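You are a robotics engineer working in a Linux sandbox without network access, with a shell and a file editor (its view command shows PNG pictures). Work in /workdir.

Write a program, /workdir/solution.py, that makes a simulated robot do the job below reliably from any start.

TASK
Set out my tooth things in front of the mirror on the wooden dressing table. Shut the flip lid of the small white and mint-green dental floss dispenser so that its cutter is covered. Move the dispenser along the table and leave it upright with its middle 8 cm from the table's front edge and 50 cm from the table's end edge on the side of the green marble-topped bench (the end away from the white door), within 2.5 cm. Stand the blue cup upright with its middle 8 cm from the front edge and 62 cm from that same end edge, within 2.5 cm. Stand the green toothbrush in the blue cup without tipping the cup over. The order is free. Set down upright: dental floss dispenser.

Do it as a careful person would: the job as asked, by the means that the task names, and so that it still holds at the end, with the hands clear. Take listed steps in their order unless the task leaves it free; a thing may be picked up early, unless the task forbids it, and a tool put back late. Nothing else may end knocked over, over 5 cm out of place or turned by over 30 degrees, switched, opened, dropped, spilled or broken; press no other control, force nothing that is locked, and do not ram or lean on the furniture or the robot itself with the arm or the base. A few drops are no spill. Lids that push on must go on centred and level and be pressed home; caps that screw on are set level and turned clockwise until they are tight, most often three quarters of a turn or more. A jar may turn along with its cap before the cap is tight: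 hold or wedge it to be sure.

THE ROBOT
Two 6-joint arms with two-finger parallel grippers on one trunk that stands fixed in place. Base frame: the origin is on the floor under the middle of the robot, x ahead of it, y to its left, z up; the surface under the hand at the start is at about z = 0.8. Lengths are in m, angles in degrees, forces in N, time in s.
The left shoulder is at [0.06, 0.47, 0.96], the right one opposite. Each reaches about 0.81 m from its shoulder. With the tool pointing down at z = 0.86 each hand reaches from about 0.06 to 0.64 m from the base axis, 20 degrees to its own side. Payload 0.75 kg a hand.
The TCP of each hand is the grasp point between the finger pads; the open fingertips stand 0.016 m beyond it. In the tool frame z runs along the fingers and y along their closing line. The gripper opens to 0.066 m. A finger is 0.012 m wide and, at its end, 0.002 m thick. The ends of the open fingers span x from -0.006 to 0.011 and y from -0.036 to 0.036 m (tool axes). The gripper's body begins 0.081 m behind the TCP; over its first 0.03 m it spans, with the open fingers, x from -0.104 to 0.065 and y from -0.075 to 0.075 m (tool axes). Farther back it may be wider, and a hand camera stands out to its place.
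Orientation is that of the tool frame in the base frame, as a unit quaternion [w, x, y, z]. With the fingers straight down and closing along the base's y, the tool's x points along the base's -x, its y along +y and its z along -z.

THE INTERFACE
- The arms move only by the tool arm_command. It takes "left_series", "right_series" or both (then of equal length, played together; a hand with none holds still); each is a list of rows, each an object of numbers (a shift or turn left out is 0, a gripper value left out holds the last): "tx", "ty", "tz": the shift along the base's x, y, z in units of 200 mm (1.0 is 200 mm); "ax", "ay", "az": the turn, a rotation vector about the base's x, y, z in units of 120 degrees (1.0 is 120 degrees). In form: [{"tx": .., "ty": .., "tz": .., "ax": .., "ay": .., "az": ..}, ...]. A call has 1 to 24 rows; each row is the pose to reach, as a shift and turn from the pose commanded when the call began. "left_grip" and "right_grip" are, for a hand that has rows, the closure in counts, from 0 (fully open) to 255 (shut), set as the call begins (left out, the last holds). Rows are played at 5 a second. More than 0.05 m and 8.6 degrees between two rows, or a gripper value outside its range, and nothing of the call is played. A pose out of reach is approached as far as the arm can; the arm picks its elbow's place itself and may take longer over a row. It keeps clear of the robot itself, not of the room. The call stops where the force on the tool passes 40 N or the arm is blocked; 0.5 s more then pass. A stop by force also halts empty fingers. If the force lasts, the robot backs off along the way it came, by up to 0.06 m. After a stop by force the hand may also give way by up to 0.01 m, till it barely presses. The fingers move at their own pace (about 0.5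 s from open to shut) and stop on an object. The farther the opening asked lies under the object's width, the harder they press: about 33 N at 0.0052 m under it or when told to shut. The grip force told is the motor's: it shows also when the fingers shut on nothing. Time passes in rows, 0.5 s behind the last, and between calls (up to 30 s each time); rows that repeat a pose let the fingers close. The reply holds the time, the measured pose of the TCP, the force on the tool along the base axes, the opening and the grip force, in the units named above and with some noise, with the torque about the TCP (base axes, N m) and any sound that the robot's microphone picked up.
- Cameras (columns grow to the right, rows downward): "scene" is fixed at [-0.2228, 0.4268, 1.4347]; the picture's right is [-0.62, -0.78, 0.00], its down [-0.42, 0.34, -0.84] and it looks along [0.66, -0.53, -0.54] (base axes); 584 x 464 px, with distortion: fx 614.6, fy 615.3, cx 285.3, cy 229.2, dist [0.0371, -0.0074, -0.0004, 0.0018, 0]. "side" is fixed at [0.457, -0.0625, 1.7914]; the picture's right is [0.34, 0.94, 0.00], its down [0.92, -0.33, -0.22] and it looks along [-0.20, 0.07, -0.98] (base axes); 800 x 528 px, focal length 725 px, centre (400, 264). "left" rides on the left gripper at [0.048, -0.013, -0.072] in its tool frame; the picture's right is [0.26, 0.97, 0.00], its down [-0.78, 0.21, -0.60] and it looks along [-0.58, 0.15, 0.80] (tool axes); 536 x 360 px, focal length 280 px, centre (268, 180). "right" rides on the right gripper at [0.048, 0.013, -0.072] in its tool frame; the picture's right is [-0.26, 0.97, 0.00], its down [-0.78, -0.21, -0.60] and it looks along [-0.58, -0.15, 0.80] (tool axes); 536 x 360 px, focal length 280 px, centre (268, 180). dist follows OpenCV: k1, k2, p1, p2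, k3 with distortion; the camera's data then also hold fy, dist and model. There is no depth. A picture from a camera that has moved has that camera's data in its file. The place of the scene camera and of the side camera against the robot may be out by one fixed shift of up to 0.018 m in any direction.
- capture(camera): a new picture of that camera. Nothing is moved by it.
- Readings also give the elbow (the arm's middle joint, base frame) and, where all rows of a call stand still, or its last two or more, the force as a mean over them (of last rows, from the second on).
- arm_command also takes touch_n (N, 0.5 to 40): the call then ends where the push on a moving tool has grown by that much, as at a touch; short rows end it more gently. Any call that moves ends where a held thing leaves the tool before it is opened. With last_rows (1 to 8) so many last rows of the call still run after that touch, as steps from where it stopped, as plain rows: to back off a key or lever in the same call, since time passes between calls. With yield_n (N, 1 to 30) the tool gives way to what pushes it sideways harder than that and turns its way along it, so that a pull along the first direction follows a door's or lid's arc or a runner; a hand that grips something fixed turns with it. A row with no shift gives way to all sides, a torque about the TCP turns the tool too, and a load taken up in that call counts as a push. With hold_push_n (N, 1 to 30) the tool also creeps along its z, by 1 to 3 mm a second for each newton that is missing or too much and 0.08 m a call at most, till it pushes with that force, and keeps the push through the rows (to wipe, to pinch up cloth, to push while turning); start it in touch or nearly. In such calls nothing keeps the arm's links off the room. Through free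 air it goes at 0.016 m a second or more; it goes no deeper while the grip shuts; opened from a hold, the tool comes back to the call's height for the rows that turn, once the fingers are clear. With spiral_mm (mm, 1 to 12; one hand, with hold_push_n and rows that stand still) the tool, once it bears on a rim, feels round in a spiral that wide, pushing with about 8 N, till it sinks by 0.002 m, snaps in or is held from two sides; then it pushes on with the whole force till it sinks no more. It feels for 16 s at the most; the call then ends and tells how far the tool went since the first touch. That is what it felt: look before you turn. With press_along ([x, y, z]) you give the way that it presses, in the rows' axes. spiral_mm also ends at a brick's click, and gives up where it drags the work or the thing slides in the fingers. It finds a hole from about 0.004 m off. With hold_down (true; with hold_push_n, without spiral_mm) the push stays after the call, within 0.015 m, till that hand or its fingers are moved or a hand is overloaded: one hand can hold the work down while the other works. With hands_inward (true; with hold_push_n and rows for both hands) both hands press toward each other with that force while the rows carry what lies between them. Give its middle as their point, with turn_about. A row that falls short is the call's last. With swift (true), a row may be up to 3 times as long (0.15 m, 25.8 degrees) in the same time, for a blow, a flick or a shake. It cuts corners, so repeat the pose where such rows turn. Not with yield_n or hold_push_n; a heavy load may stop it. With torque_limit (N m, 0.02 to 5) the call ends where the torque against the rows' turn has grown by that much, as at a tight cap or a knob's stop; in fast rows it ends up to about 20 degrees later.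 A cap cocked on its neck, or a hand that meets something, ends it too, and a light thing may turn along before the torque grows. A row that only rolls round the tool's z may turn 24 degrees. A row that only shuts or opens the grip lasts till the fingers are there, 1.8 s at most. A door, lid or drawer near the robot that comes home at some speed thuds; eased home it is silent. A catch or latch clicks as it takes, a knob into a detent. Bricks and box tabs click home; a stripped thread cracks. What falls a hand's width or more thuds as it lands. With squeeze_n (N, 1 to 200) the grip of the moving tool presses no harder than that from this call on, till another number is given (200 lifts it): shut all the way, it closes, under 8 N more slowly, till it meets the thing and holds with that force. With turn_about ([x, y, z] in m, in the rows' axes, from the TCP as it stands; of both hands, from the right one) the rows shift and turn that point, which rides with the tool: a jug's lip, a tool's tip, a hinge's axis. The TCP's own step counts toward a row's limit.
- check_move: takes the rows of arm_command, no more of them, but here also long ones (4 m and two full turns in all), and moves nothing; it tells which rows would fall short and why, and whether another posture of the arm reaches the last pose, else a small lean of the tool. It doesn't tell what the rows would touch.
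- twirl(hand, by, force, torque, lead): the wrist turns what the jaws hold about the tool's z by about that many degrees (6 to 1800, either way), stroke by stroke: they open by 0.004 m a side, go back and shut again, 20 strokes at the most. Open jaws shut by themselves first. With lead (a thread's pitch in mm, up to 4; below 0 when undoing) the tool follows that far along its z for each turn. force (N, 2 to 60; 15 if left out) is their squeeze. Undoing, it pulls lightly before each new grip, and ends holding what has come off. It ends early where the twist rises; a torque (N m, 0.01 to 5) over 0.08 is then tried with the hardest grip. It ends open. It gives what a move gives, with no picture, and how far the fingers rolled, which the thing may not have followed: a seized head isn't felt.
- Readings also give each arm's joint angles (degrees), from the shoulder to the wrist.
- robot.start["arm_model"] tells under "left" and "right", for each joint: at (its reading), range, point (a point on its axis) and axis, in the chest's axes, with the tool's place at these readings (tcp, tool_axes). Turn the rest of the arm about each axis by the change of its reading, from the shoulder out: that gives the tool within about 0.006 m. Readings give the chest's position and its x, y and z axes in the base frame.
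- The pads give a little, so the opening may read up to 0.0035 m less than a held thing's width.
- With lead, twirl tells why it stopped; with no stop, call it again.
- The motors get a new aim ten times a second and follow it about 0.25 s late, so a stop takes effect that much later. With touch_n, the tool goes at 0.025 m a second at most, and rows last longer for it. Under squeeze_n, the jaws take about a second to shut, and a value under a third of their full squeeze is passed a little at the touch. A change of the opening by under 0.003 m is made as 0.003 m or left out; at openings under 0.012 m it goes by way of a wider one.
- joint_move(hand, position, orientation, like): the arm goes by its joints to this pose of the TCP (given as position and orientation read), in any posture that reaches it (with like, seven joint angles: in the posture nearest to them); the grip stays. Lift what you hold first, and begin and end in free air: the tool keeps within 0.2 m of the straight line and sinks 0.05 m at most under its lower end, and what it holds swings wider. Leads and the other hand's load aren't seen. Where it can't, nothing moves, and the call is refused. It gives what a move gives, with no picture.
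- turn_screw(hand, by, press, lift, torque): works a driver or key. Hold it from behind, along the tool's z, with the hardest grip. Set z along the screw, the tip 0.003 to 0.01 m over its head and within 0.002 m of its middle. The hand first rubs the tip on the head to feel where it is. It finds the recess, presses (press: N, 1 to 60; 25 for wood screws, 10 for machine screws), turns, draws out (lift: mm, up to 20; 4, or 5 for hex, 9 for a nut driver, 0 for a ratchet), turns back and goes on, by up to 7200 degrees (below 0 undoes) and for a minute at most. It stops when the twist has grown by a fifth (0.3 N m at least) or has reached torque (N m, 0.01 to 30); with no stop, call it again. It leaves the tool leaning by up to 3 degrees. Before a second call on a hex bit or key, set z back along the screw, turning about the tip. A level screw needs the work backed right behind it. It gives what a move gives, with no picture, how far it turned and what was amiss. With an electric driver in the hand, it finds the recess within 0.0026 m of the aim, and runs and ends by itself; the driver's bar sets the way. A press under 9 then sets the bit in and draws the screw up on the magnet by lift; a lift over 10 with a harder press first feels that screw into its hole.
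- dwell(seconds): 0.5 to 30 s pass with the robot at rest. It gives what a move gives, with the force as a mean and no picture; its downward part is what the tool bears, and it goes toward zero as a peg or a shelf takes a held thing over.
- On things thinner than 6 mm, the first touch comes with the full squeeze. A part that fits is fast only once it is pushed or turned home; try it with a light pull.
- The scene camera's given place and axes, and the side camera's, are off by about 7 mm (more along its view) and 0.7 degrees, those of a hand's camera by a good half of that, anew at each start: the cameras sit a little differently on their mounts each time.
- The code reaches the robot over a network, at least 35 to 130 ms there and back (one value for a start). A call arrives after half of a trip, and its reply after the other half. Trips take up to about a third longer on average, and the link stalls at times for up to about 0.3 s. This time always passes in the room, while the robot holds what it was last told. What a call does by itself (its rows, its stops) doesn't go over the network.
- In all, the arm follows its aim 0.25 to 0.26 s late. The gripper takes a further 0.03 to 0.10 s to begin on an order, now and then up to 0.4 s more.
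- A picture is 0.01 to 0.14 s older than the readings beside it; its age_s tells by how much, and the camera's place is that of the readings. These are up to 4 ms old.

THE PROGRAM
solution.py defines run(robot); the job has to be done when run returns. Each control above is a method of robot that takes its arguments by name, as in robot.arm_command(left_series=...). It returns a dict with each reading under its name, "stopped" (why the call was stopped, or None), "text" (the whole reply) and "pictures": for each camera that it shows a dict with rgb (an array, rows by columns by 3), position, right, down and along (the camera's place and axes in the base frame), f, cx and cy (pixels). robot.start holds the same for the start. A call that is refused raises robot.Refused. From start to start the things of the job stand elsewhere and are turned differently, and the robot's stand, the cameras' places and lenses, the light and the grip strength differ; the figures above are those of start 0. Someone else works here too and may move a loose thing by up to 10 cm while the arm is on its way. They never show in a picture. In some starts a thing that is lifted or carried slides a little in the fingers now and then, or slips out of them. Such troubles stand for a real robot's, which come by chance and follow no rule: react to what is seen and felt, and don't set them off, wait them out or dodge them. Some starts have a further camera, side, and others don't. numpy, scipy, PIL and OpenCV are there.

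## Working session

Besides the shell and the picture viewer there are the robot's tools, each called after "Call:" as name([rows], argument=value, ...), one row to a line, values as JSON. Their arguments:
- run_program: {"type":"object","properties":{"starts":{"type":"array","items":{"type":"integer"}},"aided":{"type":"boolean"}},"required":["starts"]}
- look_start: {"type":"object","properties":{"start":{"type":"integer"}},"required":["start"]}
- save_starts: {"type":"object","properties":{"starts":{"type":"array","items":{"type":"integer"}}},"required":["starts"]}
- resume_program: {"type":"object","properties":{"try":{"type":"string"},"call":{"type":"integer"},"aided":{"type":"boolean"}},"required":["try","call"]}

Start 0 reads:
t: 0.0
left_position: [0.2632, 0.1218, 1.0714]
left_orientation: [-0.003, 0.001, 1.0, 0.004]
left_ft_force: [-0.4, 0.8, -1.1]
left_wrist_torque: [-0.04, 0.02, 0.01]
left_finger_gap: 0.066
left_finger_force: 0.0
left_joint angles: [59.7, 9.1, 0.0, 76.3, 0.1, 95.3, 59.6]
left_elbow: [0.1139, 0.378, 1.2472]
right_position: [0.2672, -0.1128, 1.1009]
right_orientation: [-0.003, -0.001, 1.0, -0.005]
right_ft_force: [-0.2, 0.0, 0.2]
right_wrist_torque: [0.03, 0.0, 0.0]
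right_finger_gap: 0.066
right_finger_force: 0.2
right_joint angles: [59.9, 12.1, 0.0, 66.4, 0.0, 102.2, 59.8]
right_elbow: [0.1209, -0.3649, 1.2409]
chest position: [0.0001, 0.0001, 0.9601]
chest axes: [[1.0, 0.0, 0.0], [0.0, 1.0, 0.0], [0.0, 0.0, 1.0]]
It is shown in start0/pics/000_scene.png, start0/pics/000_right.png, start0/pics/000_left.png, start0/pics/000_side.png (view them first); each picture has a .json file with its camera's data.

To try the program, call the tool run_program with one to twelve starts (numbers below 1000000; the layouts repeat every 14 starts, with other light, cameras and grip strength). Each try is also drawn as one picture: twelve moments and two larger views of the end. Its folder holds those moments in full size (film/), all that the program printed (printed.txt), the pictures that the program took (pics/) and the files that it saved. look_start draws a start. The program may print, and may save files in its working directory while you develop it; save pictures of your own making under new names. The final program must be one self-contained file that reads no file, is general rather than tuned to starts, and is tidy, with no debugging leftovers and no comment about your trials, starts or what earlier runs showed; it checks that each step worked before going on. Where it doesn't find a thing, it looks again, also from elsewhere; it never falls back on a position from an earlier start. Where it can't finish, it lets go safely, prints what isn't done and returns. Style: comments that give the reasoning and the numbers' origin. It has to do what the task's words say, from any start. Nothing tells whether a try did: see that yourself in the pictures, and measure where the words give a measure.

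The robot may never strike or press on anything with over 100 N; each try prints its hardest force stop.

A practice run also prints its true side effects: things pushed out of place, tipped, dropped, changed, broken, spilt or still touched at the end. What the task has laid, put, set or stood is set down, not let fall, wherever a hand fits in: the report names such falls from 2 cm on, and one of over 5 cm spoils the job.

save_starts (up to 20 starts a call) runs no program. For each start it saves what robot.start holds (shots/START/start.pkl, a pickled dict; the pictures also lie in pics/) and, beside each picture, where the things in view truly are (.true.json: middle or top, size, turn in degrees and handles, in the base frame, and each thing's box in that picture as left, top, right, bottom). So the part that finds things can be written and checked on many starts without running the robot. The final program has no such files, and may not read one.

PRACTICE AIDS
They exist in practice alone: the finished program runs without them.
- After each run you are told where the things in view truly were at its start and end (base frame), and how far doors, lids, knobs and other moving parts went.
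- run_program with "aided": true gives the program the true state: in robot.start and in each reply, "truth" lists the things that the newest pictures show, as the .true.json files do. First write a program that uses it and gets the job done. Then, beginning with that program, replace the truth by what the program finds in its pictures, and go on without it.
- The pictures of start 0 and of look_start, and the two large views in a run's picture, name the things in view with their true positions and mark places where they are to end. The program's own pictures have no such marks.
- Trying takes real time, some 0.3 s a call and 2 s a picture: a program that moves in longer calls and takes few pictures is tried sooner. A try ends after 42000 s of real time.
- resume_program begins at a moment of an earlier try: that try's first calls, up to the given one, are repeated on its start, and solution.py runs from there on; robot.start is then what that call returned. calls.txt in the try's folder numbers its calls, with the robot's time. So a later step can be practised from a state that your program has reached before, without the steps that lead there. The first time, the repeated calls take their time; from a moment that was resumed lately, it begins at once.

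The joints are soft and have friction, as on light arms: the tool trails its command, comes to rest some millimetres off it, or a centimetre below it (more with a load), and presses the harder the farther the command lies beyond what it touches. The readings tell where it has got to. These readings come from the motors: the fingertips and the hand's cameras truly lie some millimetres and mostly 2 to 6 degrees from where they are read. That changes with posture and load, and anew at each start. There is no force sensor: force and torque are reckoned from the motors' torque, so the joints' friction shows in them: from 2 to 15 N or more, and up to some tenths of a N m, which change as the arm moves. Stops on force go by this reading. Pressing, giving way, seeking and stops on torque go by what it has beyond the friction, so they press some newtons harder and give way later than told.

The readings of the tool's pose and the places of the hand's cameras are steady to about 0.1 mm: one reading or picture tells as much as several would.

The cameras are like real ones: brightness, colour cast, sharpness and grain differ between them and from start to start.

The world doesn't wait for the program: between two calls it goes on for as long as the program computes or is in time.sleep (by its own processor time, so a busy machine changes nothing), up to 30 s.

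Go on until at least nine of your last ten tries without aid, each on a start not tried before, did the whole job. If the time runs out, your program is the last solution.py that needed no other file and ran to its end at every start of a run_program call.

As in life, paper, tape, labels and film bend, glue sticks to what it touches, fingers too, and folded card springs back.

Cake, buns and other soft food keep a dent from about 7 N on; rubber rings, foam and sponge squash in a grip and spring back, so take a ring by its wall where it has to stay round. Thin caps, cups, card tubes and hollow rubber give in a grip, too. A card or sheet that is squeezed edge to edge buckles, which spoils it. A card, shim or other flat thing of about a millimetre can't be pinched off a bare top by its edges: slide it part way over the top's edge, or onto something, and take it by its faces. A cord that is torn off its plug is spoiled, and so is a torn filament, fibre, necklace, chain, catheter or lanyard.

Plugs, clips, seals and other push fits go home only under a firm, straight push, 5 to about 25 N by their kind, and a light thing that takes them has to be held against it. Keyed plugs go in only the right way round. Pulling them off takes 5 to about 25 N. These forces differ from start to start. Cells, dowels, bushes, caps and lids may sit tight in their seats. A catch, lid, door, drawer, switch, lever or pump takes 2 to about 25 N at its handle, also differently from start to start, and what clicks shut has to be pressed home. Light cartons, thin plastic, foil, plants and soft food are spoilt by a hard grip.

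```bash
cd /workdir; ls -laR . | head -50; for f in start0/pics/*.json; do echo $f; cat $f; echo; done; nproc; free -g; python3 -c "import cv2, scipy, numpy, sys; print(cv2.__version__, scipy.__version__, numpy.__version__, sys.version)"; pip list 2>/dev/null
```

```text
.:
total 16
drwxr-xr-x  4 agent agent 4096 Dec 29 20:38 .
drwxr-xr-x 22 root  root  4096 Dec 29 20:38 ..
drwxr-xr-x  2 agent agent 4096 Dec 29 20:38 pics
drwxr-xr-x  3 agent agent 4096 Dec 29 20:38 start0

./pics:
total 8
drwxr-xr-x 2 agent agent 4096 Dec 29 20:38 .
drwxr-xr-x 4 agent agent 4096 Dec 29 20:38 ..

./start0:
total 12
drwxr-xr-x 3 agent agent 4096 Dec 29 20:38 .
drwxr-xr-x 4 agent agent 4096 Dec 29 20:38 ..
drwxr-xr-x 2 agent agent 4096 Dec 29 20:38 pics

./start0/pics:
total 1536
drwxr-xr-x 2 agent agent   4096 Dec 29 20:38 .
drwxr-xr-x 3 agent agent   4096 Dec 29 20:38 ..
-rw-r--r-- 1 agent agent    198 Jan  1  1970 000_left.json
-rw-r--r-- 1 agent agent 300434 Jan  1  1970 000_left.png
-rw-r--r-- 1 agent agent    201 Jan  1  1970 000_right.json
-rw-r--r-- 1 agent agent 259038 Jan  1  1970 000_right.png
-rw-r--r-- 1 agent agent    279 Jan  1  1970 000_scene.json
-rw-r--r-- 1 agent agent 407832 Jan  1  1970 000_scene.png
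-rw-r--r-- 1 agent agent    197 Jan  1  1970 000_side.json
-rw-r--r-- 1 agent agent 570865 Jan  1  1970 000_side.png
start0/pics/000_left.json
{"position": [0.2155, 0.1085, 1.1434], "right": [-0.2565, 0.9665, 0.0088], "down": [0.7782, 0.2011, 0.5949], "along": [0.5733, 0.1594, -0.8038], "f": 280.3, "cx": 268.0, "cy": 180.0, "age_s": 0.042}
start0/pics/000_right.json
{"position": [0.2194, -0.0993, 1.1738], "right": [0.2527, 0.9674, -0.0117], "down": [0.7783, -0.1961, 0.5966], "along": [0.5749, -0.1599, -0.8025], "f": 280.3, "cx": 268.0, "cy": 180.0, "age_s": 0.036}
start0/pics/000_scene.json
{"position": [-0.2228, 0.4268, 1.4347], "right": [-0.6234, -0.7819, 0.0], "down": [-0.4205, 0.3352, -0.8431], "along": [0.6592, -0.5256, -0.5378], "f": 614.6, "cx": 285.3, "cy": 229.2, "fy": 615.3, "dist": [0.0371, -0.0074, -0.0004, 0.0018, 0], "model": "radial", "age_s": 0.069}
start0/pics/000_side.json
{"position": [0.457, -0.0625, 1.7914], "right": [0.3379, 0.9412, 0.0], "down": [0.9187, -0.3298, -0.2172], "along": [-0.2044, 0.0734, -0.9761], "f": 725.3, "cx": 400.0, "cy": 264.0, "age_s": 0.123}
2
               total        used        free      shared  buff/cache   available
Mem:               3           0           3           0           0           3
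Swap:              0           0           0
4.12.0 1.16.1 2.3.5 3.13.15 (main, Aug  5 2026, 12:25:43) [GCC 15.3.0]
```

View /workdir/start0/pics/000_scene.png

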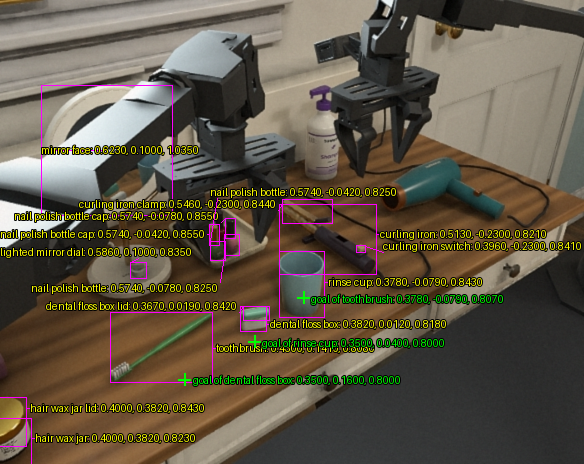

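View /workdir/start0/pics/000_side.png

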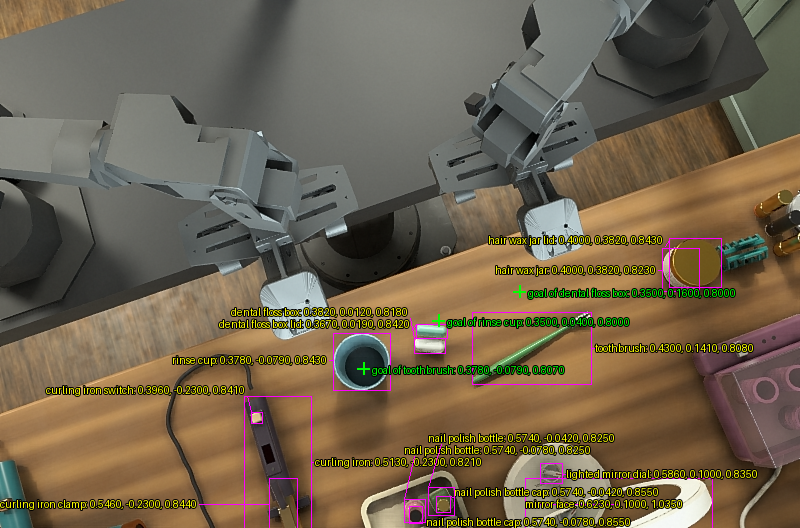

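View /workdir/start0/pics/000_left.png

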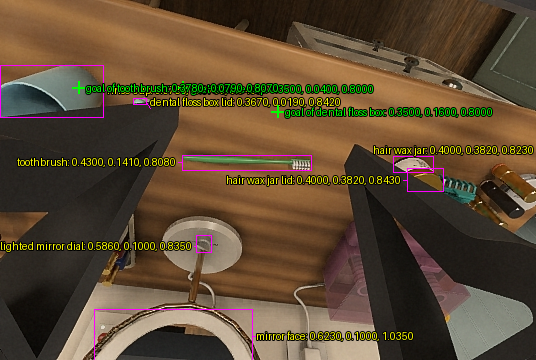

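View /workdir/start0/pics/000_right.png

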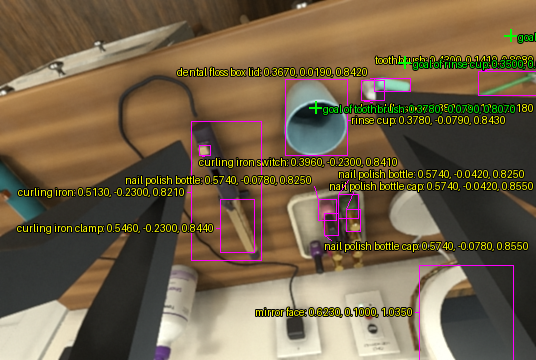

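Call:
save_starts(starts=[0,1,2,3,4,5,6,7,8,9,10,11,12,13,14,15,16,17,18,19])

```text
shots/0: start.pkl, pics/000_scene.true.json, pics/000_right.true.json, pics/000_left.true.json, pics/000_side.true.json
shots/1: start.pkl, pics/000_scene.true.json, pics/000_right.true.json, pics/000_left.true.json, pics/000_side.true.json
shots/2: start.pkl, pics/000_scene.true.json, pics/000_right.true.json, pics/000_left.true.json, pics/000_side.true.json
shots/3: start.pkl, pics/000_scene.true.json, pics/000_right.true.json, pics/000_left.true.json, pics/000_side.true.json
shots/4: start.pkl, pics/000_scene.true.json, pics/000_right.true.json, pics/000_left.true.json, pics/000_side.true.json
shots/5: start.pkl, pics/000_scene.true.json, pics/000_right.true.json, pics/000_left.true.json, pics/000_side.true.json
shots/6: start.pkl, pics/000_scene.true.json, pics/000_right.true.json, pics/000_left.true.json, pics/000_side.true.json
shots/7: start.pkl, pics/000_scene.true.json, pics/000_right.true.json, pics/000_left.true.json, pics/000_side.true.json
shots/8: start.pkl, pics/000_scene.true.json, pics/000_right.true.json, pics/000_left.true.json, pics/000_side.true.json
shots/9: start.pkl, pics/000_scene.true.json, pics/000_right.true.json, pics/000_left.true.json, pics/000_side.true.json
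shots/10: start.pkl, pics/000_scene.true.json, pics/000_right.true.json, pics/000_left.true.json, pics/000_side.true.json
shots/11: start.pkl, pics/000_scene.true.json, pics/000_right.true.json, pics/000_left.true.json, pics/000_side.true.json
shots/12: start.pkl, pics/000_scene.true.json, pics/000_right.true.json, pics/000_left.true.json, pics/000_side.true.json
shots/13: start.pkl, pics/000_scene.true.json, pics/000_right.true.json, pics/000_left.true.json, pics/000_side.true.json
shots/14: start.pkl, pics/000_scene.true.json, pics/000_right.true.json, pics/000_left.true.json, pics/000_side.true.json
shots/15: start.pkl, pics/000_scene.true.json, pics/000_right.true.json, pics/000_left.true.json, pics/000_side.true.json
shots/16: start.pkl, pics/000_scene.true.json, pics/000_right.true.json, pics/000_left.true.json, pics/000_side.true.json
shots/17: start.pkl, pics/000_scene.true.json, pics/000_right.true.json, pics/000_left.true.json, pics/000_side.true.json
shots/18: start.pkl, pics/000_scene.true.json, pics/000_right.true.json, pics/000_left.true.json, pics/000_side.true.json
shots/19: start.pkl, pics/000_scene.true.json, pics/000_right.true.json, pics/000_left.true.json, pics/000_side.true.json
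```

```bash
cd /workdir; ls -R shots/0 shots/1; cat shots/0/pics/000_scene.true.json; echo; python3 -c "
import pickle, numpy as np
s=pickle.load(open('shots/0/start.pkl','rb'))
def show(d,ind=0):
    for k,v in d.items():
        if isinstance(v,dict):
            print(' '*ind+k+':'); show(v,ind+2)
        elif isinstance(v,np.ndarray): print(' '*ind+k, v.shape, v.dtype)
        else: print(' '*ind+k, repr(v))
show(s)
"
```

```text
shots/0:
pics
start.pkl

shots/0/pics:
000_left.json
000_left.png
000_left.true.json
000_right.json
000_right.png
000_right.true.json
000_scene.json
000_scene.png
000_scene.true.json
000_side.json
000_side.png
000_side.true.json

shots/1:
pics
start.pkl

shots/1/pics:
000_left.json
000_left.png
000_left.true.json
000_right.json
000_right.png
000_right.true.json
000_scene.json
000_scene.png
000_scene.true.json
000_side.json
000_side.png
000_side.true.json
{"time_s": 0.0, "things": [{"name": "dental floss box lid", "centre": [0.367, 0.019, 0.842], "handles": [[0.364, 0.02, 0.85]], "moves": "turns", "axis": [-0.41, -0.91, 0.0], "pivot": [0.375, 0.015, 0.836], "now": 110.0, "shut_open": [0.0, 130.0], "box": [243, 306, 269, 320]}, {"name": "dental floss box", "centre": [0.382, 0.012, 0.818], "size": [0.04, 0.016, 0.036], "yaw": 66.0, "tilt": 0, "foot_top_z": [0.8, 0.836], "box": [240, 306, 266, 331]}, {"name": "dressing table", "top": [0.362, -0.06, 0.8], "size": [0.5, 0.16], "yaw": -90.0}, {"name": "rinse cup", "centre": [0.378, -0.079, 0.843], "size": [0.07, 0.068, 0.085], "yaw": -162.0, "tilt": 0, "foot_top_z": [0.8, 0.885], "box": [279, 251, 324, 317]}, {"name": "toothbrush", "centre": [0.43, 0.141, 0.808], "size": [0.186, 0.011, 0.016], "yaw": 100.0, "tilt": 0, "foot_top_z": [0.8, 0.816], "box": [110, 312, 212, 382]}, {"name": "curling iron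 switch", "centre": [0.396, -0.23, 0.841], "handles": [[0.396, -0.23, 0.842]], "moves": "slides", "axis": [1.0, 0.0, 0.0], "now": 0.0, "shut_open": [0.0, 0.022], "box": [356, 245, 365, 252]}, {"name": "mirror face", "centre": [0.623, 0.1, 1.035], "handles": [[0.622, 0.1, 1.135]], "moves": "turns", "axis": [0.0, 1.0, 0.0], "pivot": [0.622, 0.1, 1.035], "now": 0.0, "shut_open": [0.0, 40.0], "box": [41, 85, 172, 215]}, {"name": "hair wax jar lid", "centre": [0.4, 0.382, 0.843], "size": [0.064, 0.064, 0.013], "yaw": -91.0, "tilt": 0, "foot_top_z": [0.836, 0.849], "box": [-16, 397, 26, 446]}, {"name": "curling iron", "centre": [0.513, -0.23, 0.821], "size": [0.283, 0.056, 0.042], "yaw": 0.0, "tilt": 0, "foot_top_z": [0.8, 0.842], "box": [279, 204, 376, 274]}, {"name": "hair wax jar", "centre": [0.4, 0.382, 0.823], "size": [0.062, 0.062, 0.046], "yaw": -91.0, "tilt": 0, "foot_top_z": [0.8, 0.846], "box": [-16, 418, 31, 464]}, {"name": "nail polish bottle cap", "centre": [0.574, -0.078, 0.855], "size": [0.016, 0.016, 0.034], "yaw": -85.0, "tilt": 0, "foot_top_z": [0.838, 0.872], "box": [225, 218, 235, 238]}, {"name": "nail polish bottle cap", "centre": [0.574, -0.042, 0.855], "size": [0.016, 0.016, 0.034], "yaw": -82.0, "tilt": 0, "foot_top_z": [0.838, 0.872], "box": [209, 224, 219, 245]}, {"name": "lighted mirror dial", "centre": [0.586, 0.1, 0.835], "handles": [[0.586, 0.1, 0.84]], "moves": "turns", "axis": [0.0, 0.0, -1.0], "pivot": [0.586, 0.1, 0.826], "now": 0.0, "shut_open": [0.0, 120.0], "box": [130, 262, 146, 278]}, {"name": "curling iron clamp", "centre": [0.546, -0.23, 0.844], "handles": [[0.482, -0.23, 0.864]], "moves": "turns", "axis": [0.0, -1.0, 0.0], "pivot": [0.51, -0.23, 0.838], "now": -0.0, "shut_open": [0.0, 25.0], "box": [282, 199, 332, 223]}, {"name": "nail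 polish bottle", "centre": [0.574, -0.078, 0.825], "size": [0.027, 0.027, 0.042], "yaw": -85.0, "tilt": 0, "foot_top_z": [0.804, 0.846], "box": [224, 234, 239, 255]}, {"name": "nail polish bottle", "centre": [0.574, -0.042, 0.825], "size": [0.027, 0.027, 0.042], "yaw": -82.0, "tilt": 0, "foot_top_z": [0.804, 0.846], "box": [210, 241, 225, 260]}]}
stopped None
text 't: 0.0\nleft_position: [0.2632, 0.1218, 1.0714]\nleft_orientation: [-0.003, 0.001, 1.0, 0.004]\nleft_ft_force: [-0.4, 0.8, -1.1]\nleft_wrist_torque: [-0.04, 0.02, 0.01]\nleft_finger_gap: 0.066\nleft_finger_force: 0.0\nleft_joint angles: [59.7, 9.1, 0.0, 76.3, 0.1, 95.3, 59.6]\nleft_elbow: [0.1139, 0.378, 1.2472]\nright_position: [0.2672, -0.1128, 1.1009]\nright_orientation: [-0.003, -0.001, 1.0, -0.005]\nright_ft_force: [-0.2, 0.0, 0.2]\nright_wrist_torque: [0.03, 0.0, 0.0]\nright_finger_gap: 0.066\nright_finger_force: 0.2\nright_joint angles: [59.9, 12.1, 0.0, 66.4, 0.0, 102.2, 59.8]\nright_elbow: [0.1209, -0.3649, 1.2409]\nchest position: [0.0001, 0.0001, 0.9601]\nchest axes: [[1.0, 0.0, 0.0], [0.0, 1.0, 0.0], [0.0, 0.0, 1.0]]'
t 0.0
left_position [0.2632, 0.1218, 1.0714]
left_orientation [-0.003, 0.001, 1.0, 0.004]
left_ft_force [-0.4, 0.8, -1.1]
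left_wrist_torque [-0.04, 0.02, 0.01]
left_finger_gap 0.066
left_finger_force 0.0
left_joint angles [59.7, 9.1, 0.0, 76.3, 0.1, 95.3, 59.6]
left_elbow [0.1139, 0.378, 1.2472]
right_position [0.2672, -0.1128, 1.1009]
right_orientation [-0.003, -0.001, 1.0, -0.005]
right_ft_force [-0.2, 0.0, 0.2]
right_wrist_torque [0.03, 0.0, 0.0]
right_finger_gap 0.066
right_finger_force 0.2
right_joint angles [59.9, 12.1, 0.0, 66.4, 0.0, 102.2, 59.8]
right_elbow [0.1209, -0.3649, 1.2409]
chest position [0.0001, 0.0001, 0.9601]
chest axes [[1.0, 0.0, 0.0], [0.0, 1.0, 0.0], [0.0, 0.0, 1.0]]
pictures:
  scene:
    position (3,) float64
    right (3,) float64
    down (3,) float64
    along (3,) float64
    f 614.6
    cx 285.3
    cy 229.2
    fy 615.3
    dist (5,) float64
    model 'radial'
    age_s 0.069
    rgb (464, 584, 3) uint8
  right:
    position (3,) float64
    right (3,) float64
    down (3,) float64
    along (3,) float64
    f 280.3
    cx 268.0
    cy 180.0
    age_s 0.036
    rgb (360, 536, 3) uint8
  left:
    position (3,) float64
    right (3,) float64
    down (3,) float64
    along (3,) float64
    f 280.3
    cx 268.0
    cy 180.0
    age_s 0.042
    rgb (360, 536, 3) uint8
  side:
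    position (3,) float64
    right (3,) float64
    down (3,) float64
    along (3,) float64
    f 725.3
    cx 400.0
    cy 264.0
    age_s 0.123
    rgb (528, 800, 3) uint8
arm_model:
  left:
    at [59.72, 9.09, 0.0, 76.28, 0.07, 95.29, 59.6]
    range [[-175.0, 175.0], [-104.0, 70.0], [0.0, 0.0], [2.0, 178.0], [-175.0, 175.0], [-105.0, 126.0], [-175.0, 175.0]]
    point [[0.06, 0.47, -0.0481], [0.06, 0.47, 0.0], [0.06, 0.47, 0.0], [0.1135, 0.3783, 0.2868], [0.2141, 0.2061, 0.303], [0.2643, 0.12, 0.311], [0.2636, 0.121, 0.2063]]
    axis [[0.0, 0.0, -1.0], [0.8636, 0.5042, 0.0], [0.0, 0.0, 0.0], [0.8636, 0.5042, 0.0], [-0.5025, 0.8608, -0.0807], [0.8636, 0.5041, -0.0012], [0.0069, -0.0094, 0.9999]]
    slides [False, False, False, False, False, False, False]
    tcp [0.263, 0.1219, 0.1113]
    tool_axes [[-1.0, 0.0014, 0.0061], [0.0014, 1.0, 0.0094], [-0.0061, 0.0094, -0.9999]]
  right:
    at [59.9, 12.12, 0.0, 66.38, 0.0, 102.16, 59.76]
    range [[-175.0, 175.0], [-104.0, 70.0], [0.0, 0.0], [2.0, 178.0], [-175.0, 175.0], [-105.0, 126.0], [-175.0, 175.0]]
    point [[0.06, -0.47, -0.0481], [0.06, -0.47, 0.0], [0.06, -0.47, 0.0], [0.1208, -0.3651, 0.2808], [0.2191, -0.1956, 0.3207], [0.2683, -0.1108, 0.3406], [0.2676, -0.1119, 0.2359]]
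    axis [[0.0, 0.0, 1.0], [-0.8651, 0.5016, 0.0], [0.0, 0.0, 0.0], [-0.8651, 0.5016, 0.0], [0.4915, 0.8478, 0.1993], [-0.8651, 0.5016, 0.0], [-0.0059, -0.0101, -0.9999]]
    slides [False, False, False, False, False, False, False]
    tcp [0.2672, -0.1128, 0.1409]
    tool_axes [[-1.0, -0.0015, 0.0051], [-0.0016, 0.9999, -0.0101], [-0.0051, -0.0101, -0.9999]]
```

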